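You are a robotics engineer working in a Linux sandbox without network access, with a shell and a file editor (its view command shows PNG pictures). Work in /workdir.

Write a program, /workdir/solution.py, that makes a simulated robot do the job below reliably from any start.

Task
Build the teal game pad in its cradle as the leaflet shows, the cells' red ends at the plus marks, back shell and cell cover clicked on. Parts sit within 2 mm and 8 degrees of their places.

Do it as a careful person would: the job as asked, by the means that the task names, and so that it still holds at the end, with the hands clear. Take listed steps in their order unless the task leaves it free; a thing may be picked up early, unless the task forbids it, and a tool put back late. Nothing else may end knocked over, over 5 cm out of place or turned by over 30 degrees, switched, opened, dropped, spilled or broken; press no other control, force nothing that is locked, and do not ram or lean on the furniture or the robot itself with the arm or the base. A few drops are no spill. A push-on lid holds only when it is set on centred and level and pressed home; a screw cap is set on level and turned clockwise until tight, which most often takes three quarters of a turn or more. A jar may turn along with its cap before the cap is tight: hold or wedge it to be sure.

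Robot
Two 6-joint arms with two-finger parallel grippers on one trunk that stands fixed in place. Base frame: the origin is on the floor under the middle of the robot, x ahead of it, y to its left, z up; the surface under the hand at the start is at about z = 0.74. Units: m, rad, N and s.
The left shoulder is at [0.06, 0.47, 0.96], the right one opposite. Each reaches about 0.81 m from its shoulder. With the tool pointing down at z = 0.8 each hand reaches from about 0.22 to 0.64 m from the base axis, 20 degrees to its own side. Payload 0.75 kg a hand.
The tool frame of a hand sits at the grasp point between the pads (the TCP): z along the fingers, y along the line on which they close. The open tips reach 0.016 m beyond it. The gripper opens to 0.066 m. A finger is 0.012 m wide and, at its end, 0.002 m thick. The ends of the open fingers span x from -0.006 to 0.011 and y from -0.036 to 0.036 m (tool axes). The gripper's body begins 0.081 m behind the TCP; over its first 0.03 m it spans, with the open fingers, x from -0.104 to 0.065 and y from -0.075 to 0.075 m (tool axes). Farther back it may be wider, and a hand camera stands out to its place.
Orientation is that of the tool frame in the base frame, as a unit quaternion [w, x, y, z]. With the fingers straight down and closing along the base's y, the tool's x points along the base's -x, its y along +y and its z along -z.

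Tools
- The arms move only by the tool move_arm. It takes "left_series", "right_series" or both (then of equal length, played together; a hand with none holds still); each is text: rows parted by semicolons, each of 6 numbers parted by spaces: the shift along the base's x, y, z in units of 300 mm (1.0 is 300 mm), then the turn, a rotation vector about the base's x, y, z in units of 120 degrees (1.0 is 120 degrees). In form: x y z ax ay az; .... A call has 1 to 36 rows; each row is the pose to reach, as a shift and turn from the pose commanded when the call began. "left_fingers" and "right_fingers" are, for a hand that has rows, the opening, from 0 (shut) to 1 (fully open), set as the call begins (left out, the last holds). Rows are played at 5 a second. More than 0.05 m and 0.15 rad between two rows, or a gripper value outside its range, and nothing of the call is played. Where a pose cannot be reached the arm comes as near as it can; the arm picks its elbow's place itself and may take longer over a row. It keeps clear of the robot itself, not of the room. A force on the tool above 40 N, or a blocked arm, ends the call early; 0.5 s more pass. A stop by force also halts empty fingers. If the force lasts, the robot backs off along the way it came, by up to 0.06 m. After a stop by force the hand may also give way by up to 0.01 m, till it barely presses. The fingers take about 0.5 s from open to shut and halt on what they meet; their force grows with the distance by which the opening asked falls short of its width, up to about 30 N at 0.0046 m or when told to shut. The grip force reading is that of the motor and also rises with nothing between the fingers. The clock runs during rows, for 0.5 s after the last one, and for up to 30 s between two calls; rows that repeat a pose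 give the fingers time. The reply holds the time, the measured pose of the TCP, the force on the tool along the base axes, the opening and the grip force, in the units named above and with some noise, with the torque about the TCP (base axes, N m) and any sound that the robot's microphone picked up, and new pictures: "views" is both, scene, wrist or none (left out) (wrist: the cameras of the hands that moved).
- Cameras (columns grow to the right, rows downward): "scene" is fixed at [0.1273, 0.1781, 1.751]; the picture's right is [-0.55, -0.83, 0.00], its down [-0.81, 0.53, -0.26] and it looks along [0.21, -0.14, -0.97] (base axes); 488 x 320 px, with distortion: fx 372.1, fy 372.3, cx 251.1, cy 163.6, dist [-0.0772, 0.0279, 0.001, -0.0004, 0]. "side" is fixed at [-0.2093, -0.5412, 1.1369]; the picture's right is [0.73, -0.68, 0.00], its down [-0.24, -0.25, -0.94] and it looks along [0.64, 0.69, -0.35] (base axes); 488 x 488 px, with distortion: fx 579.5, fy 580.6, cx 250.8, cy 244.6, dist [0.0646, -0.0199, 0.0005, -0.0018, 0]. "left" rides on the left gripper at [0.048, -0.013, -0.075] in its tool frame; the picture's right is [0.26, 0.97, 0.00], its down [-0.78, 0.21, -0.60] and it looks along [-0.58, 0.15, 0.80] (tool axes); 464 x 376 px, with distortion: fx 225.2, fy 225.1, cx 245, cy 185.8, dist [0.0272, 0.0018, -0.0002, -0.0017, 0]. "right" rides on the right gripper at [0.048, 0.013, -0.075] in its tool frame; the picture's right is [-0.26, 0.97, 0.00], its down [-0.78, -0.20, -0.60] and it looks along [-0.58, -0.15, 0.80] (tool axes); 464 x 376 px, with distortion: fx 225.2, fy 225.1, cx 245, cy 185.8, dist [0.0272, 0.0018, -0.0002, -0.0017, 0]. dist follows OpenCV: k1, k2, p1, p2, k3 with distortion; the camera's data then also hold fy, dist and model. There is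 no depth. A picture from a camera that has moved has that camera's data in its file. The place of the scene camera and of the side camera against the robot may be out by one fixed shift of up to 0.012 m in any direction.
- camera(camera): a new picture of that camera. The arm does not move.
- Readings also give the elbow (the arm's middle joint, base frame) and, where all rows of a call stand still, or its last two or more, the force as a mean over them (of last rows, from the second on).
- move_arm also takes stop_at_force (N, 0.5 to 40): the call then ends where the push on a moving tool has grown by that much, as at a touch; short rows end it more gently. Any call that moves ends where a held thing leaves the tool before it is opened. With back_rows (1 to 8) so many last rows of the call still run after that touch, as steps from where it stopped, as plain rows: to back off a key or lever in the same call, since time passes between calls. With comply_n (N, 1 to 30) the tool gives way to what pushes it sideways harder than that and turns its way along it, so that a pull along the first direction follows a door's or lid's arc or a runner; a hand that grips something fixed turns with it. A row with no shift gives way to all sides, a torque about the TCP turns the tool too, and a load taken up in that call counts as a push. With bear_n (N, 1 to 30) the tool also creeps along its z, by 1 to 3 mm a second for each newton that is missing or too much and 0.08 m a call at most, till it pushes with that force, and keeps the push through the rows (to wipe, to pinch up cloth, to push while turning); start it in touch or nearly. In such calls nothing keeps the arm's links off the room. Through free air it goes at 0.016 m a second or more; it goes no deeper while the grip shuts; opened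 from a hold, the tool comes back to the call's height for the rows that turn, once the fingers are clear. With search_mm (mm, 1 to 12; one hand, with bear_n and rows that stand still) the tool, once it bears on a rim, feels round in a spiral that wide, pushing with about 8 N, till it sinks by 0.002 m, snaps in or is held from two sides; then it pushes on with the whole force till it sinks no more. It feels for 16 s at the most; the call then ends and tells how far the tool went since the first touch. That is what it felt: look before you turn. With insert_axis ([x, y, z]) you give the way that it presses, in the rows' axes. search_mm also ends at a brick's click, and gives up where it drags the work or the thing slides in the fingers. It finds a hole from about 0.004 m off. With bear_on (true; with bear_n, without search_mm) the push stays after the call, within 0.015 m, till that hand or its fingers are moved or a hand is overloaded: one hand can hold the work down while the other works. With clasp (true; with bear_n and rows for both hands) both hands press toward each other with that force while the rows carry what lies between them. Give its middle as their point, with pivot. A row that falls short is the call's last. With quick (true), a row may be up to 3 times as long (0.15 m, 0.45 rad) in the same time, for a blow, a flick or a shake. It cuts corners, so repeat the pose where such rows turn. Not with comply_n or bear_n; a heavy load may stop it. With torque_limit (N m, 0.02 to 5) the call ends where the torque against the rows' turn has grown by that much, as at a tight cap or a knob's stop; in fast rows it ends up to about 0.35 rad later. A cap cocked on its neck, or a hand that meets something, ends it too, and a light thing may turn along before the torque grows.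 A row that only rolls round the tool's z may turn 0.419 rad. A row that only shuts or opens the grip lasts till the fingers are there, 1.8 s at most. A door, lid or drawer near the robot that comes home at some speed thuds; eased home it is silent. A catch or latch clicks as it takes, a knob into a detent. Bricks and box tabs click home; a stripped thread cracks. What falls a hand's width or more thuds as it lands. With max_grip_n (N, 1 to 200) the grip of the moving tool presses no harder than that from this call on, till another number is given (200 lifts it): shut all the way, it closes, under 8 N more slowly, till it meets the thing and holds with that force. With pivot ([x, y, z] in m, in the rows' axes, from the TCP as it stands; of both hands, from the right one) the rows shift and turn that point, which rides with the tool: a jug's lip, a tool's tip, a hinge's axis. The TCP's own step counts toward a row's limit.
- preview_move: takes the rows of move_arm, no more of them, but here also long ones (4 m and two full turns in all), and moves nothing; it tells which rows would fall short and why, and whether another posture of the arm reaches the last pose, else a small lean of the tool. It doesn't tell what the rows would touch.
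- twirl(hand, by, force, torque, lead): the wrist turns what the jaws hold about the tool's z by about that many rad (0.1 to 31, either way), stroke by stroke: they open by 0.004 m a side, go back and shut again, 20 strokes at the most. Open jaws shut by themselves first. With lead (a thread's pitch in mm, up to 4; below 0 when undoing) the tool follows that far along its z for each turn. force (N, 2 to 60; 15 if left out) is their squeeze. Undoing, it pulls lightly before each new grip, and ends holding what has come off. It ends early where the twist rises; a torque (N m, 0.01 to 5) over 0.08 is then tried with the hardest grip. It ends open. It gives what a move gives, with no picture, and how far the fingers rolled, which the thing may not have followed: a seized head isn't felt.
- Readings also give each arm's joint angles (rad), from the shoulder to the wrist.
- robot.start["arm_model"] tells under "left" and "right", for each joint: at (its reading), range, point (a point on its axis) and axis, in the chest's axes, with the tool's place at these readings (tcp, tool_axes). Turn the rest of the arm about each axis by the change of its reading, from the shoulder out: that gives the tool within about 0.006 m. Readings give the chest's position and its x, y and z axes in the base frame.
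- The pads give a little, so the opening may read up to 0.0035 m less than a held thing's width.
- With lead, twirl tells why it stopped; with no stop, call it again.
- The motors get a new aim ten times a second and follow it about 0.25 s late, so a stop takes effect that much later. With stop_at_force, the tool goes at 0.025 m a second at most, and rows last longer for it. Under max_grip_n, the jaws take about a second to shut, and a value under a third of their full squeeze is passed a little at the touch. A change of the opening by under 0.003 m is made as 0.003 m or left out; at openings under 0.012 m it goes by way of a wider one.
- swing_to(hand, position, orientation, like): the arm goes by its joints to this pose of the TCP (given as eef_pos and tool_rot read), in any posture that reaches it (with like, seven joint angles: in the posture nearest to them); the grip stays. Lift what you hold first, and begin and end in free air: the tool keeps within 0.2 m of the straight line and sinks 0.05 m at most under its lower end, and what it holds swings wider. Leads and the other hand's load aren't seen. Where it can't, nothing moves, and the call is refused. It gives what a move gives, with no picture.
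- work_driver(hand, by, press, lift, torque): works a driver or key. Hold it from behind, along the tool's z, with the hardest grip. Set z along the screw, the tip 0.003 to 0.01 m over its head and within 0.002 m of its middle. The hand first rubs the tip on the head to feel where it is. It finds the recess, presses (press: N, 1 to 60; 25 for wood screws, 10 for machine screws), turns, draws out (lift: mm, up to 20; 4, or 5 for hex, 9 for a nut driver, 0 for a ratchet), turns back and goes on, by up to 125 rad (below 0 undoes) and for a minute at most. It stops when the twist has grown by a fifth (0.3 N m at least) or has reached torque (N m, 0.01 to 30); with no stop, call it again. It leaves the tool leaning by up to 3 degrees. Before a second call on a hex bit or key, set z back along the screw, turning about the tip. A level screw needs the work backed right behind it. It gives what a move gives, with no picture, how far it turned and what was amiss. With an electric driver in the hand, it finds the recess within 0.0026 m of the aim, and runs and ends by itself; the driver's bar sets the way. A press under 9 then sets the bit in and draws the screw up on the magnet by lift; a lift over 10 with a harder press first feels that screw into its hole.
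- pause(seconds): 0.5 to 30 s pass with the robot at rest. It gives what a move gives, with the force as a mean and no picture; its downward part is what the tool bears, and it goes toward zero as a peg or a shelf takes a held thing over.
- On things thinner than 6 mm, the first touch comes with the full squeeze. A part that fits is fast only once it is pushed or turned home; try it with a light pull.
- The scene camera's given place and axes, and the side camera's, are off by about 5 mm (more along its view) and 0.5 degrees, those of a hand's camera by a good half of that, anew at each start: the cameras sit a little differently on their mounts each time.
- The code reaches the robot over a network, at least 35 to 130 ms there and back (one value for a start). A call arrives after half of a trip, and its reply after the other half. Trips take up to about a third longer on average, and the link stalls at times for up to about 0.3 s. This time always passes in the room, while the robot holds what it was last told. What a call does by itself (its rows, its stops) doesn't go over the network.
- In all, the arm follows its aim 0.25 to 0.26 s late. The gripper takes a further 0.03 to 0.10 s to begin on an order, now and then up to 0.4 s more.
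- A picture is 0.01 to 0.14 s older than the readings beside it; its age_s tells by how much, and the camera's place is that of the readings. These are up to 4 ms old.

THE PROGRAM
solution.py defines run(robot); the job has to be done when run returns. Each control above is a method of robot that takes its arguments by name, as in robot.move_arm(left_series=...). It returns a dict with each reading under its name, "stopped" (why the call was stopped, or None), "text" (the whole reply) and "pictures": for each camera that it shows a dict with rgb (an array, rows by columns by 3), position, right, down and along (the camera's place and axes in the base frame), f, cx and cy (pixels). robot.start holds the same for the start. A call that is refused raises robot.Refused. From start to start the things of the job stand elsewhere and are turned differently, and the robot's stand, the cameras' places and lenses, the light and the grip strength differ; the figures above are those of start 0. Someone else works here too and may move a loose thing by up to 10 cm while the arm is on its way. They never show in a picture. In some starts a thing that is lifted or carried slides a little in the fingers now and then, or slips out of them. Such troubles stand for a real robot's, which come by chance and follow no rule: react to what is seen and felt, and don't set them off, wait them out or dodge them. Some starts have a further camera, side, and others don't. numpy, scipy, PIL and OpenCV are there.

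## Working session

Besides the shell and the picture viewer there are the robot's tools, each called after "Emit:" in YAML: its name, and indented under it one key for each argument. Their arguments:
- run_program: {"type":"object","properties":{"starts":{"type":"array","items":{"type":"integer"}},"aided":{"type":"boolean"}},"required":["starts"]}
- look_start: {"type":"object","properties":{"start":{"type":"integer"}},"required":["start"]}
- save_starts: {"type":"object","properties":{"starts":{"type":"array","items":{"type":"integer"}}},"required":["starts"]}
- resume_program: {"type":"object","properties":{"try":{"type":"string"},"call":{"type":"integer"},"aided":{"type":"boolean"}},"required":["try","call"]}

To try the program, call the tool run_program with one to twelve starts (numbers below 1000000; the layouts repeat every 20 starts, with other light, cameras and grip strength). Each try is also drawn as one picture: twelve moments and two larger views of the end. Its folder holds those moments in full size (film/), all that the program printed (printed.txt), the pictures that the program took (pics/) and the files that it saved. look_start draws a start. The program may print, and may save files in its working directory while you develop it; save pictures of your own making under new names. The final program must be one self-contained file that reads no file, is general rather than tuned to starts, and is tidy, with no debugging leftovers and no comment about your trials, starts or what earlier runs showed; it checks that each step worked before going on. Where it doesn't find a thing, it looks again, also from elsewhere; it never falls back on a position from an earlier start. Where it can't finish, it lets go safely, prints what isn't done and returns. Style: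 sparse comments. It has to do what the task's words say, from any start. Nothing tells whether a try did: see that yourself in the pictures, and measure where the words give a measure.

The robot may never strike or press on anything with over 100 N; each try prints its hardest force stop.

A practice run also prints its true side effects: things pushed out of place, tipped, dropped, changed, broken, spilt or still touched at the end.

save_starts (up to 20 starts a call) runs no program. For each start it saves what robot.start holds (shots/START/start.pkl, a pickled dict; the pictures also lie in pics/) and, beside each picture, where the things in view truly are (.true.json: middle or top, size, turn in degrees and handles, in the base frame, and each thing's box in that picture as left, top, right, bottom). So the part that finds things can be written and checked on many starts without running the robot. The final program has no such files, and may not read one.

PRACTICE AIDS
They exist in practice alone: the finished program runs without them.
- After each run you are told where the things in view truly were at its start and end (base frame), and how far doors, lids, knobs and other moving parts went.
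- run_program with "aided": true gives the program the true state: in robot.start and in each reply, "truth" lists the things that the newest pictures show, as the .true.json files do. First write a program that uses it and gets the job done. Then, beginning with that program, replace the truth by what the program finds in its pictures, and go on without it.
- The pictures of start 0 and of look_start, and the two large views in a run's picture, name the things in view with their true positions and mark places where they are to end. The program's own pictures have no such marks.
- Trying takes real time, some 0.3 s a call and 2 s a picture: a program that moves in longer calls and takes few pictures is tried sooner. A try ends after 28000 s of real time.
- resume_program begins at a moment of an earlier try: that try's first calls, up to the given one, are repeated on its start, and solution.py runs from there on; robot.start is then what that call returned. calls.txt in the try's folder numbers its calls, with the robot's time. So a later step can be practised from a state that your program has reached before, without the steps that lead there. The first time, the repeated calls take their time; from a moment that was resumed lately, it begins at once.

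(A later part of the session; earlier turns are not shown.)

```bash
cd /workdir && ls && wc -l src/*.py && cat final.sh build.sh
```

```text
build.sh
det.sh
dev
final.sh
mont.py
pics
rank.sh
runs
s1.png
s2.png
sheet.png
shots
solution.py
solution_037.py
solution_040.py
solution_044.py
src
src_021
src_022
src_023b
src_024
src_028
src_029
src_030
src_037
src_040
src_041
src_044
start0
tmp
tr.sh
up.py
   226 src/a_geometry.py
   259 src/b_arm.py
   208 src/c_vision.py
    93 src/d_fingers.py
   206 src/e_parts.py
    46 src/f_calibration.py
   225 src/g_planning.py
   324 src/h_search.py
   733 src/i_job.py
  2320 total
#!/bin/bash
cd /workdir; cat src/*.py | grep -v '# dev$' > solution.py; python -c "import ast;ast.parse(open('solution.py').read())"
python -m pyflakes solution.py 2>/dev/null; grep -n "trace\|dump\|shown(\|told(\|record(\|open(\|__import__" solution.py; wc solution.py; awk 'length>150' solution.py | wc -l
#!/bin/bash
cd /workdir; cat src/*.py dev/rec.py "$@" > solution.py; python -c "import ast;ast.parse(open('solution.py').read())"
```

```bash
cd /workdir && ./final.sh && diff solution.py solution_044.py; grep -n "def strain" -A22 src/*.py | head -60
```

```text
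130:        self._trace()
154:    def _trace(self):
  2285  14581 116265 solution.py
0
839c839
<             if depth > min(1.7 * faces[0][3], -8) and all(angle(S[:3, :3] @ down, -R[2, :3]) > 9 for R in found for S in self.symmetries):
---
>             if depth > min(1.32 * faces[0][3], -8) and all(angle(S[:3, :3] @ down, -R[2, :3]) > 9 for R in found for S in self.symmetries):
929c929
<             + [Grip((66, 0, 20), spin(X * tilt) @ Y, 60 + 10 * abs(tilt), 6, MAKESHIFT + 30 * abs(tilt)) for tilt in (0, -0.17, 0.17)])
---
>             + [Grip((66, 0, 20), spin(X * tilt) @ Y, 60 + 10 * abs(tilt), 6, MAKESHIFT + 30 * abs(tilt)) for tilt in (0, -0.17, 0.17)], 20)
933c933
< FLAT = (SQUARE, NARROW, COVER, CROSS, BACK)
---
> FLAT = (SQUARE, NARROW, COVER, CROSS)
1215,1217c1215,1216
<         held = tool @ np.linalg.inv(grasps)
<         tumbles, hangs = np.array([kind.tumble(T) for T in held]), -carry_all(held, kind.shape.corners)[..., 2].min(1)
<         costs = first + np.where(tumbles < 82, (tumbles / 54) ** 6, np.inf) - hangs / 15 + whim * CHANCE.random(len(grasps))
---
>         tumbles = np.array([kind.tumble(T) for T in tool @ np.linalg.inv(grasps)])
>         costs = first + np.where(tumbles < 82, (tumbles / 54) ** 6, np.inf) + whim * CHANCE.random(len(grasps))
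1220c1219
<             puts = pose((*spot, TABLE + drop + hangs[k])) @ yaws @ tool
---
>             puts = pose((*spot, TABLE + drop - carry(tool @ inverse(grasps[k]), kind.shape.corners)[:, 2].min())) @ yaws @ tool
src/g_planning.py:68:def strain(arm, tools):
src/g_planning.py-69-    """A cost for each tool pose that grows toward the limits of the arm, the trunk and the leaflets behind the mat."""
src/g_planning.py-70-    q = arm.joints_for(tools)
src/g_planning.py-71-    spare = np.minimum(q - LOWEST, HIGHEST - q)
src/g_planning.py-72-    cost = (np.array([2, 2.5, 7, 2, 3, 4]) * np.exp(-np.maximum(spare, -0.03) / (0.1, 0.06, 0.12, 0.2, 0.12, 0.12))).sum(-1)
src/g_planning.py-73-    x, y, z = np.moveaxis(carry_all(tools, HAND_CORNERS), -1, 0)
src/g_planning.py-74-    behind = x - (arm.mat[0] + MAT[0] / 2) - 0.5 * (z - TABLE) + 30 * (abs(y - arm.mat[1]) > MAT[1] / 2 + 90)
src/g_planning.py-75-    cost += np.clip(behind.max(1) / 15 + 1, 0, 2.5) ** 2
src/g_planning.py-76-    barred = (x < TRUNK) | (np.hypot(x - arm.shoulder[0], y - arm.shoulder[1]) < 165)
src/g_planning.py-77-    barred |= (abs(y - arm.mat[1]) > MAT[1] / 2 + 40) & (z < TABLE + 45) & (HAND_CORNERS[:, 2] < 0)
src/g_planning.py-78-    return np.where((spare < (0.05, -0.03, 0.01, 0.1, 0.05, 0.1)).any(-1) | barred.any(1), np.inf, cost)
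src/g_planning.py-79-
src/g_planning.py-80-
src/g_planning.py-81-def grasp_costs(arm, kind, poses, relief, stroke, limit=25):
src/g_planning.py-82-    """The cost of each grasp of the part in each of the poses, and the tool's poses for them."""
src/g_planning.py-83-    grasps, widths, _ = kind.grasps
src/g_planning.py-84-    tools = poses[:, None] @ grasps
src/g_planning.py-85-    cost = np.full(tools.shape[:2], np.inf)
src/g_planning.py-86-    lean = np.degrees(np.arccos(np.clip(-tools[..., 2, 2], -1, 1)))
src/g_planning.py-87-    k = np.nonzero((lean < 56) & (abs(tools[..., 2, 1]) < 0.6))
src/g_planning.py-88-    if len(k[0]):
src/g_planning.py-89-        sight = np.degrees(np.arccos(-tools[k][:, 2, :3] @ unit(TIP - arm.mount[:3, 3])))
src/g_planning.py-90-        tilt = np.degrees(np.arcsin(tools[k][:, 2, 1]))
```

```bash
cd /workdir && sed -n 1,259p src/b_arm.py
```

```text
# ---------------------------------------------------------------- arms

UPPER_ARM, ELBOW_BEND, FOREARM, HAND = np.hypot(300, 60), np.arctan2(60, 300), 300.0, 199.8
LOWEST = np.array([-3.0, -1.5, 0.42, -2.9, 0.2, -3.05])
HIGHEST = np.array([3.0, 1.21, 2.9, 2.9, 2.15, 3.05])
STIFFNESS = np.array([165, 280, 450, 50, 160, 15]) * 1000.0
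FULL_GAP = 66.0
SAFE_HEIGHT = 803.0
DRIFT_STEP = np.repeat([3, 0.015], 3)
DOWN = np.diag([-1.0, 1.0, -1.0])


class Setback(Exception):
    """Something went otherwise than planned; the step is tried anew."""


def about(axis, angles):
    return Rotation.from_rotvec(np.multiply.outer(np.ravel(angles), axis)).as_matrix().reshape(np.shape(angles) + (3, 3))


def aimed(at, yaw=0.0, lean=0.0):
    """A tool pose with the fingers down, leaning away from the camera's side, turned about the vertical."""
    return pose(at, spin(Z * np.radians(yaw)) @ spin(-Y * np.radians(lean)) @ DOWN)


class Arm:
    """One arm: its kinematics with their calibration, and moves that allow for sag and friction."""

    def __init__(self, robot, side):
        self.robot, self.side = robot, side
        self.sign = -1 if side == 'left' else 1
        self.shoulder = np.array([60.0, -470.0 * self.sign, 960.0])
        along = unit([-0.577, -0.1528 * self.sign, 0.8024])
        right = unit(np.cross(along, Z))
        self.nominal_mount = pose((48.2, 12.7 * self.sign, -74.7), np.c_[right, np.cross(along, right), along])
        self.mount = self.nominal_mount.copy()
        self.errors = np.zeros(6)
        self.encoder_bias = np.zeros(6)
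        self.drift_doubt = 1.0
        self.home = aimed((270, -330 * self.sign, 960))
        self.mat = np.array([500.0, 0.0])
        self.opening = FULL_GAP
        self.load = self.hold = None
        self.snaps = 0
        self.note(robot.start)
        self.lose_aim()

    def forward(self, q):
        q = np.moveaxis(np.asarray(q, float), -1, 0)
        base = about(Z, self.sign * q[0])
        forearm = base @ about(Y, q[1] + q[2])
        R = forearm @ about(Z, self.sign * q[3]) @ about(Y, q[4]) @ about(Z, self.sign * q[5])
        T = np.zeros(R.shape[:-2] + (4, 4))
        T[..., :3, :3], T[..., 3, 3] = R, 1
        T[..., :3, 3] = self.shoulder + base @ about(Y, q[1]) @ (60, 0, 300) + FOREARM * forearm[..., 2] + HAND * R[..., 2]
        return T

    def backward(self, T):
        wrist = T[..., :3, 3] - HAND * T[..., :3, 2] - self.shoulder
        yaw = np.arctan2(wrist[..., 1], wrist[..., 0])
        cosine = ((wrist ** 2).sum(-1) - UPPER_ARM ** 2 - FOREARM ** 2) / (2 * UPPER_ARM * FOREARM)
        elbow = np.arccos(np.clip(cosine, -1, 1))
        upper = (np.arctan2(np.hypot(wrist[..., 0], wrist[..., 1]), wrist[..., 2])
                 - np.arctan2(FOREARM * np.sin(elbow), UPPER_ARM + FOREARM * np.cos(elbow)))
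        M = np.swapaxes(about(Z, yaw) @ about(Y, upper + elbow), -1, -2) @ T[..., :3, :3]
        return np.stack([self.sign * yaw, upper - ELBOW_BEND, elbow + ELBOW_BEND,
                         self.sign * np.arctan2(M[..., 1, 2], M[..., 0, 2]), np.arccos(np.clip(M[..., 2, 2], -1, 1)),
                         self.sign * np.arctan2(M[..., 2, 1], -M[..., 2, 0])], -1)

    def tool_at(self, q):
        return self.forward(q + self.errors)

    def joints_for(self, T):
        return self.backward(T) - self.errors

    @property
    def tool(self):
        return self.tool_at(self.q)

    @staticmethod
    def play(q):
        """How far the joints sag behind their aim, and the half width of their friction bands."""
        forearm = np.sin(q[1] + q[2])
        lever = 0.6 * np.sin(q[1] + ELBOW_BEND) + 0.3 * forearm
        return (np.array([0, 7.2 + 26.7 * lever, 10.4 * forearm - 3.7, 0, 1, 0]) / 1000,
                np.array([2.5, 10 + 14.5 * lever, 5.8, 2.5, 2.9, 2.5]) / 1000)

    def note(self, reply):
        self.reply = reply
        self.snaps += 'snap' in str(reply.get('heard'))
        self.gap = 1000 * reply[self.side + '_finger_gap']
        self.force = np.array(reply[self.side + '_force'])
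        encoders = np.delete(reply[self.side + '_joint angles'], 2)
        shot = (reply.get('pictures') or {}).get(self.side)
        self.picture = Picture(shot) if shot else None
        if shot:
            self.q = self.backward(self.picture.read @ inverse(self.nominal_mount))
            self.encoder_bias += 0.3 * (self.q - encoders - self.encoder_bias)
            self.picture.q, self.picture.gap, self.picture.arm = self.q, self.gap, self
            self.picture.pose = self.tool @ self.mount
            mask_fingers(self.picture, self.mount, self.gap)
        else:
            self.q = encoders + self.encoder_bias
        return self.picture

    def swing(self, q):
        """Goes by the joints; this also makes the commanded pose known."""
        T = self.forward(q)
        turn = Rotation.from_matrix(T[:3, :3]).as_quat(scalar_first=True)
        self.note(self.robot.swing_to(hand=self.side, position=list(T[:3, 3] / 1000), orientation=list(turn),
                                      like=list(np.insert(q, 2, 0))))
        self.aim, self.astray, self.drift_doubt = np.array(q), False, 1.0

    def lose_aim(self):
        self.aim, self.astray = self.q - self.play(self.q)[0], True

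    def bounded(self, q):
        """Keeps the shoulder off its stop; the tool tilts a little so that its tips stay in place."""
        if q[1] > HIGHEST[1]:
            tip, q, others = carry(self.forward(q), TIP), np.r_[q[0], HIGHEST[1], q[2:]], [0, 2, 4]
            for _ in range(3):
                q[others] += np.clip(np.linalg.solve(self.jacobian(q, TIP)[:3, others], tip - carry(self.forward(q), TIP)), -0.1, 0.1)
        return q

    def leads(self, path):
        """The aims that bring the joints along the path."""
        sag, band = self.play(self.q)
        lead, before, aims = np.clip(self.aim + sag - self.q, -band, band), self.q, []
        for q in path:
            sag, band = self.play(q)
            lead = np.clip(lead + 10 * (q - before), -band, band)
            aims.append(q - sag + lead)
            before = q
        return aims

    def play_rows(self, aims, opening=None, look=False, **options):
        """Plays joint aims as rows, with more rows between those that lie too far apart."""
        rows, before = [], self.aim
        for aim in map(self.bounded, aims):
            for n in itertools.count(1):
                steps = before + np.outer(np.arange(n + 1) / n, aim - before)
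                poses = self.forward(steps)
                if all((np.linalg.norm(difference(B, A).reshape(2, 3), axis=1) < (48, 0.147)).all()
                       for A, B in zip(poses, poses[1:])):
                    break
            rows += zip(steps[1:], poses[1:])
            before = aim
        if opening is not None:
            self.opening = float(np.clip(opening, 0, FULL_GAP))
            options[self.side + '_fingers'] = self.opening / FULL_GAP
        while rows:
            batch, rows = rows[:36], rows[36:]
            start = self.forward(self.aim)
            scale = np.repeat([300, np.radians(120)], 3)
            options[self.side + '_series'] = ';'.join(
                ' '.join(f'{x:.7f}' for x in difference(T, start) / scale) for _, T in batch)
            self.note(self.robot.move_arm(views='wrist' if look and not rows else 'none', **options))
            self.aim = batch[-1][0]
            if self.reply['stopped'] or any('out of reach' in key for key in self.reply):
                trace('stopped', self.reply['stopped'], [v for k, v in self.reply.items() if 'of reach' in k])  # dev
                self.lose_aim()
                raise Setback(f"the {self.side} arm stopped: {self.reply['stopped'] or 'out of reach'}")

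    def follow(self, path, rest=1, free=True, **options):
        """Moves along a path of joint angles; in free air it learns from where the arm ends up."""
        path = [self.bounded(q) for q in path]
        aims, before = self.leads(path), self.tool
        self.play_rows(aims + aims[-1:] * rest, **options)
        record(self, path, free)  # dev
        self.drift_doubt += 0.03 + (0.03 * np.linalg.norm(difference(self.tool, before) * np.repeat([1, 200], 3))) ** 2
        if free:
            gain = min(self.drift_doubt / (self.drift_doubt + 0.25), 0.8)
            change = np.clip(gain * difference(self.forward(self.q), self.forward(path[-1])), -DRIFT_STEP, DRIFT_STEP)
            self.drift_doubt = 0.25 * gain
            self.aim = self.aim + np.linalg.solve(self.jacobian(self.aim), change)

    def stay(self, rows=1, **options):
        self.play_rows([self.aim] * rows, **options)

    def relax(self, **options):
        """Takes the push off without moving: the aim goes into the joints' friction bands.

        The shoulder's aim goes to the lower edge, lest the tool rise and take the shell along."""
        sag, band = self.play(self.q)
        lead = np.clip(self.aim + sag - self.q, -0.3 * band, 0.3 * band)
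        lead[1] = band[1]
        self.play_rows([self.q - sag + lead] * 2, **options)

    def jacobian(self, q, point=(0, 0, 0)):
        here = self.forward(q) @ pose(point)
        return np.array([difference(T @ pose(point), here) for T in self.forward(q + 1e-5 * np.eye(6))]).T * 1e5

    def push(self, newtons, **options):
        """Presses straight down with the fingertips, harder and harder, till something snaps."""
        rest, snaps, start = self.aim, self.snaps, self.tool @ pose(TIP)
        by_force = self.jacobian(self.q, TIP)[:3].T / STIFFNESS[:, None]
        outward, correction = unit((start[:3, 3] - self.shoulder) * (1, 1, 0)), 0.0
        for force in np.arange(7, newtons + 1, 4):
            aim = rest + by_force @ (correction * outward - force * Z)
            self.play_rows([*np.linspace(self.aim, aim, 5)[1:], aim, aim])
            trace('   push', force, correction, difference(self.tool @ pose(TIP), start)[:3] @ np.c_[outward, np.cross(Z, outward), Z], self.force @ np.c_[outward, np.cross(Z, outward), Z])  # dev
            correction += 0.3 * np.sign(self.force @ outward) * max(abs(self.force @ outward) - 4, 0)
            if self.snaps > snaps:
                break
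        self.relax(**options)

    def line(self, T, step=12.0, start=None):
        """Joints along a straight way to T."""
        start = self.tool if start is None else start
        way = difference(T, start)
        n = int(max(np.linalg.norm(way[:3]) / step, np.linalg.norm(way[3:]) / 0.1)) + 1
        return list(self.joints_for(np.array([nudged(start, way * (k + 1) / n) for k in range(n)])))

    def creep(self, tools):
        """Joints along a short way on which the wrist spares shoulder and elbow from turning back, which upsets the height."""
        path, weights = [self.q], np.array([1, 1, 0.5, 10, 10, 10])
        for T in tools:
            q = path[-1]
            way = difference(T @ pose(TIP), self.tool_at(q) @ pose(TIP))
            bounds = (-1, 0, min(0.6 - q[2], -1e-6), -1, -1, -1), (1, 1, 0, 1, 1, 1)
            path.append(q + lsq_linear(weights[:, None] * self.jacobian(q + self.errors, TIP), weights * way, bounds, 'bvls').x)
        return path[1:]

    def arc(self, q, start):
        """Joints along the way to q in joint space."""
        way = difference(self.tool_at(q), self.tool_at(start))
        n = int(max(np.linalg.norm(way[:3]) / 36, abs(q - start).max() / 0.125, np.linalg.norm(way[3:]) / 0.125)) + 1
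        return [start + (q - start) * (k + 1) / n for k in range(n)]

    def go(self, T, step=6.0, **options):
        self.follow(self.line(T, step), **options)

    def headroom(self, T):
        """How far the hand and its load would be above the safe height."""
        points = [BODY, on_fingers(finger_section(TIP[2]), FULL_GAP).reshape(-1, 3)]
        if self.load:
            points.append(carry(self.hold, self.load.kind.shape.corners))
        return carry(T, np.vstack(points))[:, 2].min() - SAFE_HEIGHT

    def travel(self, T, **options):
        """Up, across and down to T."""
        if self.astray:
            self.astray = False
            with contextlib.suppress(Setback):
                self.travel(self.home)
            self.astray = True
            self.swing(self.joints_for(self.home))
        up, over = (lifted(U, max(0, -self.headroom(U))) for U in (self.tool, T))
        path = self.line(up, 15)
        for q in self.arc(self.joints_for(over), path[-1]):
            U = self.tool_at(q)
            q[1] += min(0, self.headroom(U)) / np.linalg.norm(U[:2, 3] - self.shoulder[:2])
            path.append(q)
        self.follow(path + self.line(T, 12, over), **options)

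    def holds(self, width):
        return width - 4.5 < self.gap < width + 1.5
```

Emit:
run_program:
  starts: [609,610,611,612,613,634]

```text
start 609: the program ran to its end; ended at 1690 s after 606 calls; force stops 0; side effects: none; picture: runs/047_start609/film.png
truly, at the start (base frame, m): orange round key middle [0.316, -0.061, 0.747], turned 118.0 degrees; purple round key middle [0.366, -0.042, 0.747], turned -118.0 degrees; white round key middle [0.345, 0.053, 0.747], turned 72.0 degrees; pink round key middle [0.367, -0.119, 0.747], turned 22.0 degrees; cross key middle [0.468, -0.087, 0.749], turned -17.0 degrees; menu key middle [0.415, -0.098, 0.747], turned 2.0 degrees; menu key middle [0.553, -0.113, 0.747], turned 151.0 degrees; shoulder key middle [0.342, 0.16, 0.747], turned 4.0 degrees; rumble motor middle [0.592, 0.17, 0.752], turned 70.0 degrees; shoulder key middle [0.326, -0.184, 0.747], turned 72.0 degrees; rumble motor middle [0.27, 0.079, 0.752], turned -19.0 degrees; square contact pad middle [0.43, 0.354, 0.756], turned -97.0 degrees; square contact pad middle [0.422, 0.288, 0.756], turned -97.0 degrees; narrow contact pad middle [0.416, 0.237, 0.756], turned -7.0 degrees; circuit board middle [0.377, 0.326, 0.75], turned 84.0 degrees; pad cell middle [0.273, 0.151, 0.747], turned 28.0 degrees
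truly, at the end (base frame, m): orange round key middle [0.439, 0.138, 0.756], turned -72.0 degrees; purple round key middle [0.424, 0.123, 0.756], turned -13.0 degrees; white round key middle [0.41, 0.137, 0.756], turned 56.0 degrees; pink round key middle [0.424, 0.152, 0.756], turned 104.0 degrees; cross key middle [0.425, 0.052, 0.758], turned -180.0 degrees; menu key middle [0.415, 0.107, 0.757], turned -90.0 degrees; menu key middle [0.415, 0.083, 0.757], turned 91.0 degrees; shoulder key middle [0.456, 0.141, 0.764], turned -90.0 degrees; rumble motor middle [0.425, 0.02, 0.767], turned 104.0 degrees; shoulder key middle [0.457, 0.049, 0.764], turned -90.0 degrees; rumble motor middle [0.425, 0.169, 0.767], turned -63.0 degrees; square contact pad middle [0.425, 0.051, 0.766], turned 1.0 degrees; square contact pad middle [0.425, 0.138, 0.766], turned 180.0 degrees; narrow contact pad middle [0.415, 0.095, 0.766], turned -89.0 degrees; circuit board middle [0.425, 0.094, 0.774], turned -90.0 degrees; pad cell middle [0.413, 0.094, 0.778], turned -89.0 degrees
menu key: the menu key is not where it was
motor: the motor slid in the fingers
The game pad is built.

start 610: the program ran to its end; ended at 1849 s after 662 calls; force stops 0; side effects: none; picture: runs/047_start610/film.png
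truly, at the start (base frame, m): orange round key middle [0.597, -0.234, 0.747], turned 0.0 degrees; purple round key middle [0.565, -0.097, 0.747], turned 70.0 degrees; white round key middle [0.448, -0.162, 0.747], turned -110.0 degrees; pink round key middle [0.428, -0.302, 0.747], turned -114.0 degrees; cross key middle [0.49, -0.22, 0.749], turned 105.0 degrees; menu key middle [0.486, -0.282, 0.747], turned 132.0 degrees; menu key middle [0.55, -0.182, 0.747], turned 45.0 degrees; shoulder key middle [0.491, -0.126, 0.747], turned -176.0 degrees; rumble motor middle [0.624, -0.109, 0.752], turned -151.0 degrees; shoulder key middle [0.352, 0.06, 0.747], turned 66.0 degrees; rumble motor middle [0.452, 0.046, 0.752], turned -101.0 degrees; square contact pad middle [0.585, 0.313, 0.756], turned -88.0 degrees; square contact pad middle [0.587, 0.247, 0.756], turned -88.0 degrees; narrow contact pad middle [0.589, 0.195, 0.756], turned 2.0 degrees; circuit board middle [0.693, 0.26, 0.756], turned -88.0 degrees; pad cell middle [0.403, 0.153, 0.747], turned -29.0 degrees
truly, at the end (base frame, m): orange round key middle [0.54, 0.088, 0.756], turned -76.0 degrees; purple round key middle [0.525, 0.073, 0.756], turned -78.0 degrees; white round key middle [0.511, 0.088, 0.756], turned 129.0 degrees; pink round key middle [0.526, 0.102, 0.756], turned -30.0 degrees; cross key middle [0.525, 0.001, 0.758], turned 90.0 degrees; menu key middle [0.515, 0.057, 0.757], turned -90.0 degrees; menu key middle [0.515, 0.033, 0.757], turned 90.0 degrees; shoulder key middle [0.557, -0.002, 0.764], turned -90.0 degrees; rumble motor middle [0.525, -0.03, 0.767], turned -91.0 degrees; shoulder key middle [0.557, 0.091, 0.764], turned -90.0 degrees; rumble motor middle [0.525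, 0.119, 0.767], turned -100.0 degrees; square contact pad middle [0.525, 0.088, 0.766], turned -91.0 degrees; square contact pad middle [0.525, 0.001, 0.766], turned -90.0 degrees; narrow contact pad middle [0.516, 0.045, 0.766], turned -90.0 degrees; circuit board middle [0.525, 0.044, 0.774], turned -90.0 degrees; pad cell middle [0.53, 0.044, 0.779], turned -91.0 degrees
The game pad is built.

start 611: the program ran to its end; ended at 1640 s after 596 calls; force stops 0; side effects: none; picture: runs/047_start611/film.png
truly, at the start (base frame, m): orange round key middle [0.298, 0.084, 0.747], turned 109.0 degrees; purple round key middle [0.39, -0.244, 0.747], turned -75.0 degrees; white round key middle [0.5, -0.261, 0.747], turned -164.0 degrees; pink round key middle [0.494, -0.336, 0.747], turned -139.0 degrees; cross key middle [0.391, -0.178, 0.749], turned -85.0 degrees; menu key middle [0.498, -0.222, 0.747], turned -1.0 degrees; menu key middle [0.26, -0.114, 0.747], turned -149.0 degrees; shoulder key middle [0.306, -0.33, 0.747], turned 50.0 degrees; rumble motor middle [0.564, 0.199, 0.752], turned 170.0 degrees; shoulder key middle [0.46, -0.13, 0.747], turned 119.0 degrees; rumble motor middle [0.299, -0.178, 0.752], turned 132.0 degrees; square contact pad middle [0.42, 0.324, 0.756], turned -91.0 degrees; square contact pad middle [0.419, 0.258, 0.756], turned -91.0 degrees; narrow contact pad middle [0.418, 0.206, 0.756], turned -1.0 degrees; circuit board middle [0.306, 0.264, 0.757], turned 28.0 degrees; pad cell middle [0.306, 0.158, 0.747], turned 164.0 degrees
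truly, at the end (base frame, m): orange round key middle [0.438, 0.088, 0.756], turned 142.0 degrees; purple round key middle [0.424, 0.074, 0.756], turned -33.0 degrees; white round key middle [0.409, 0.088, 0.756], turned 34.0 degrees; pink round key middle [0.424, 0.102, 0.756], turned -127.0 degrees; cross key middle [0.424, 0.002, 0.758], turned -180.0 degrees; menu key middle [0.414, 0.057, 0.757], turned 90.0 degrees; menu key middle [0.414, 0.033, 0.757], turned 91.0 degrees; shoulder key middle [0.456, -0.001, 0.764], turned -90.0 degrees; rumble motor middle [0.424, 0.119, 0.767], turned 110.0 degrees; shoulder key middle [0.456, 0.091, 0.764], turned -90.0 degrees; rumble motor middle [0.424, -0.03, 0.767], turned -94.0 degrees; square contact pad middle [0.425, 0.002, 0.766], turned 0.0 degrees; square contact pad middle [0.424, 0.088, 0.766], turned -90.0 degrees; narrow contact pad middle [0.414, 0.045, 0.766], turned 91.0 degrees; circuit board middle [0.424, 0.045, 0.774], turned -90.0 degrees; pad cell middle [0.429, 0.045, 0.779], turned -90.0 degrees
The game pad is built.

start 612: the program ran to its end; ended at 1962 s after 690 calls; force stops 0; side effects: none; picture: runs/047_start612/film.png
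truly, at the start (base frame, m): orange round key middle [0.552, -0.122, 0.747], turned 112.0 degrees; purple round key middle [0.486, -0.323, 0.747], turned -114.0 degrees; white round key middle [0.383, -0.101, 0.747], turned 108.0 degrees; pink round key middle [0.546, -0.158, 0.747], turned 25.0 degrees; cross key middle [0.67, -0.314, 0.749], turned 80.0 degrees; menu key middle [0.338, -0.076, 0.747], turned -150.0 degrees; menu key middle [0.425, -0.128, 0.747], turned 118.0 degrees; shoulder key middle [0.418, -0.012, 0.747], turned 100.0 degrees; rumble motor middle [0.366, 0.058, 0.752], turned -141.0 degrees; shoulder key middle [0.536, -0.329, 0.747], turned -120.0 degrees; rumble motor middle [0.338, -0.15, 0.752], turned -26.0 degrees; square contact pad middle [0.472, 0.272, 0.756], turned -87.0 degrees; square contact pad middle [0.476, 0.206, 0.756], turned -87.0 degrees; narrow contact pad middle [0.478, 0.154, 0.756], turned 3.0 degrees; circuit board middle [0.302, 0.209, 0.746], turned 103.0 degrees; pad cell middle [0.311, 0.06, 0.747], turned -152.0 degrees
truly, at the end (base frame, m): orange round key middle [0.49, 0.038, 0.756], turned -150.0 degrees; purple round key middle [0.476, 0.023, 0.756], turned -160.0 degrees; white round key middle [0.461, 0.037, 0.756], turned -145.0 degrees; pink round key middle [0.476, 0.052, 0.756], turned -157.0 degrees; cross key middle [0.476, -0.049, 0.758], turned 180.0 degrees; menu key middle [0.465, -0.018, 0.757], turned 90.0 degrees; menu key middle [0.465, 0.006, 0.757], turned 90.0 degrees; shoulder key middle [0.507, -0.052, 0.764], turned -90.0 degrees; rumble motor middle [0.476, 0.069, 0.767], turned 99.0 degrees; shoulder key middle [0.507, 0.04, 0.764], turned -90.0 degrees; rumble motor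 middle [0.476, -0.08, 0.767], turned 95.0 degrees; square contact pad middle [0.476, 0.037, 0.766], turned 90.0 degrees; square contact pad middle [0.476, -0.049, 0.766], turned 93.0 degrees; narrow contact pad middle [0.466, -0.005, 0.766], turned -90.0 degrees; circuit board middle [0.476, -0.006, 0.774], turned -89.0 degrees; pad cell middle [0.463, -0.006, 0.778], turned -90.0 degrees
The game pad is built.

start 613: the program ran to its end; ended at 2046 s after 731 calls; force stops 0; side effects: none; picture: runs/047_start613/film.png
truly, at the start (base frame, m): orange round key middle [0.404, -0.118, 0.747], turned 122.0 degrees; purple round key middle [0.611, -0.078, 0.747], turned 178.0 degrees; white round key middle [0.348, -0.151, 0.747], turned -23.0 degrees; pink round key middle [0.615, -0.156, 0.747], turned -41.0 degrees; cross key middle [0.617, -0.285, 0.749], turned 21.0 degrees; menu key middle [0.492, -0.275, 0.747], turned -116.0 degrees; menu key middle [0.482, -0.159, 0.747], turned -131.0 degrees; shoulder key middle [0.452, -0.293, 0.747], turned 94.0 degrees; rumble motor middle [0.362, 0.012, 0.752], turned 117.0 degrees; shoulder key middle [0.402, -0.058, 0.747], turned 122.0 degrees; rumble motor middle [0.358, -0.219, 0.752], turned -117.0 degrees; square contact pad middle [0.459, 0.327, 0.756], turned -87.0 degrees; square contact pad middle [0.461, 0.261, 0.756], turned -87.0 degrees; narrow contact pad middle [0.464, 0.209, 0.756], turned 3.0 degrees; circuit board middle [0.432, -0.021, 0.755], turned -107.0 degrees; pad cell middle [0.374, 0.114, 0.747], turned -64.0 degrees
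truly, at the end (base frame, m): orange round key middle [0.539, 0.088, 0.756], turned -36.0 degrees; purple round key middle [0.525, 0.074, 0.756], turned 178.0 degrees; white round key middle [0.51, 0.088, 0.756], turned -68.0 degrees; pink round key middle [0.524, 0.103, 0.756], turned 35.0 degrees; cross key middle [0.524, 0.002, 0.758], turned 0.0 degrees; menu key middle [0.514, 0.058, 0.757], turned -91.0 degrees; menu key middle [0.514, 0.034, 0.757], turned -91.0 degrees; shoulder key middle [0.556, 0.092, 0.764], turned -90.0 degrees; rumble motor middle [0.524, 0.12, 0.767], turned -139.0 degrees; shoulder key middle [0.556, -0.001, 0.764], turned -90.0 degrees; rumble motor middle [0.525, -0.029, 0.767], turned 138.0 degrees; square contact pad middle [0.524, 0.003, 0.766], turned -89.0 degrees; square contact pad middle [0.525, 0.089, 0.766], turned -1.0 degrees; narrow contact pad middle [0.514, 0.046, 0.766], turned 91.0 degrees; circuit board middle [0.524, 0.045, 0.774], turned -90.0 degrees; pad cell middle [0.53, 0.045, 0.779], turned -91.0 degrees
shoulder key: the shoulder key cannot be reached
The game pad is built.

start 634: the program ran to its end; ended at 1950 s after 684 calls; force stops 0; side effects: none; picture: runs/047_start634/film.png
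truly, at the start (base frame, m): orange round key middle [0.492, -0.125, 0.747], turned -23.0 degrees; purple round key middle [0.339, -0.126, 0.747], turned 25.0 degrees; white round key middle [0.424, -0.211, 0.747], turned -45.0 degrees; pink round key middle [0.408, -0.295, 0.747], turned -7.0 degrees; cross key middle [0.604, -0.277, 0.749], turned -133.0 degrees; menu key middle [0.347, 0.085, 0.747], turned 119.0 degrees; menu key middle [0.536, -0.121, 0.747], turned -68.0 degrees; shoulder key middle [0.606, -0.121, 0.747], turned -6.0 degrees; rumble motor middle [0.406, 0.015, 0.752], turned 179.0 degrees; shoulder key middle [0.465, -0.215, 0.747], turned 58.0 degrees; rumble motor middle [0.664, -0.126, 0.752], turned 65.0 degrees; square contact pad middle [0.559, 0.323, 0.756], turned -94.0 degrees; square contact pad middle [0.554, 0.257, 0.756], turned -94.0 degrees; narrow contact pad middle [0.551, 0.205, 0.756], turned -4.0 degrees; circuit board middle [0.645, 0.252, 0.758], turned 47.0 degrees; pad cell middle [0.423, 0.086, 0.747], turned 40.0 degrees
truly, at the end (base frame, m): orange round key middle [0.539, 0.089, 0.756], turned -114.0 degrees; purple round key middle [0.525, 0.074, 0.756], turned -28.0 degrees; white round key middle [0.51, 0.089, 0.756], turned 103.0 degrees; pink round key middle [0.524, 0.103, 0.756], turned 60.0 degrees; cross key middle [0.525, 0.003, 0.758], turned 0.0 degrees; menu key middle [0.515, 0.058, 0.757], turned -90.0 degrees; menu key middle [0.515, 0.033, 0.757], turned -90.0 degrees; shoulder key middle [0.557, 0.0, 0.764], turned -90.0 degrees; rumble motor middle [0.524, 0.12, 0.767], turned 103.0 degrees; shoulder key middle [0.556, 0.092, 0.764], turned -90.0 degrees; rumble motor middle [0.525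, -0.029, 0.767], turned 126.0 degrees; square contact pad middle [0.525, 0.089, 0.766], turned 89.0 degrees; square contact pad middle [0.525, 0.003, 0.766], turned -89.0 degrees; narrow contact pad middle [0.515, 0.046, 0.766], turned -90.0 degrees; circuit board middle [0.525, 0.046, 0.774], turned -89.0 degrees; pad cell middle [0.513, 0.046, 0.778], turned -90.0 degrees
square pad: the left arm stopped: stopped in row 6 (left hand): the held thing left the tool; the commanded pose is now the measured one
square pad: the square pad slid in the fingers
The game pad is built.
```

```bash
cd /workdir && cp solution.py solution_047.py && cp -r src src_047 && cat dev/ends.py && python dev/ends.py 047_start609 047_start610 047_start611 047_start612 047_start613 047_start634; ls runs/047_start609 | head
```

```text
import sys,glob,cv2,numpy as np
ims=[]
for d in sys.argv[1:]:
    d='runs/'+d
    fs=sorted(glob.glob(d+'/pics/*.png'),key=lambda f:int(f.split('/')[-1].split('_')[0]))
    last=cv2.imread(sorted(glob.glob(d+'/film/*.png'))[-1]);w=cv2.imread(fs[-1])
    h=cv2.cvtColor(last,cv2.COLOR_BGR2HSV);m=cv2.blur((((h[...,0]>78)&(h[...,0]<95)&(h[...,1]>110)&(h[...,2]>40))*255).astype(np.uint8),(15,15))
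    y,x=np.unravel_index(m.argmax(),m.shape);r=last.shape[1]//9
    y=np.clip(y,r,last.shape[0]-r);x=np.clip(x,r,last.shape[1]-r)
    a=cv2.resize(last[y-r:y+r,x-r:x+r],(260,260),interpolation=cv2.INTER_CUBIC);b=cv2.resize(w,(260,211),interpolation=cv2.INTER_AREA)
    im=(255*(np.vstack([a,b])/255.)**0.7).astype(np.uint8);cv2.putText(im,d[5:],(3,14),0,0.5,(0,255,255),1);ims.append(im)
cv2.imwrite('sheet.png',np.hstack(ims))
calls.txt
film
film.png
pics
printed.txt
solution.py
```

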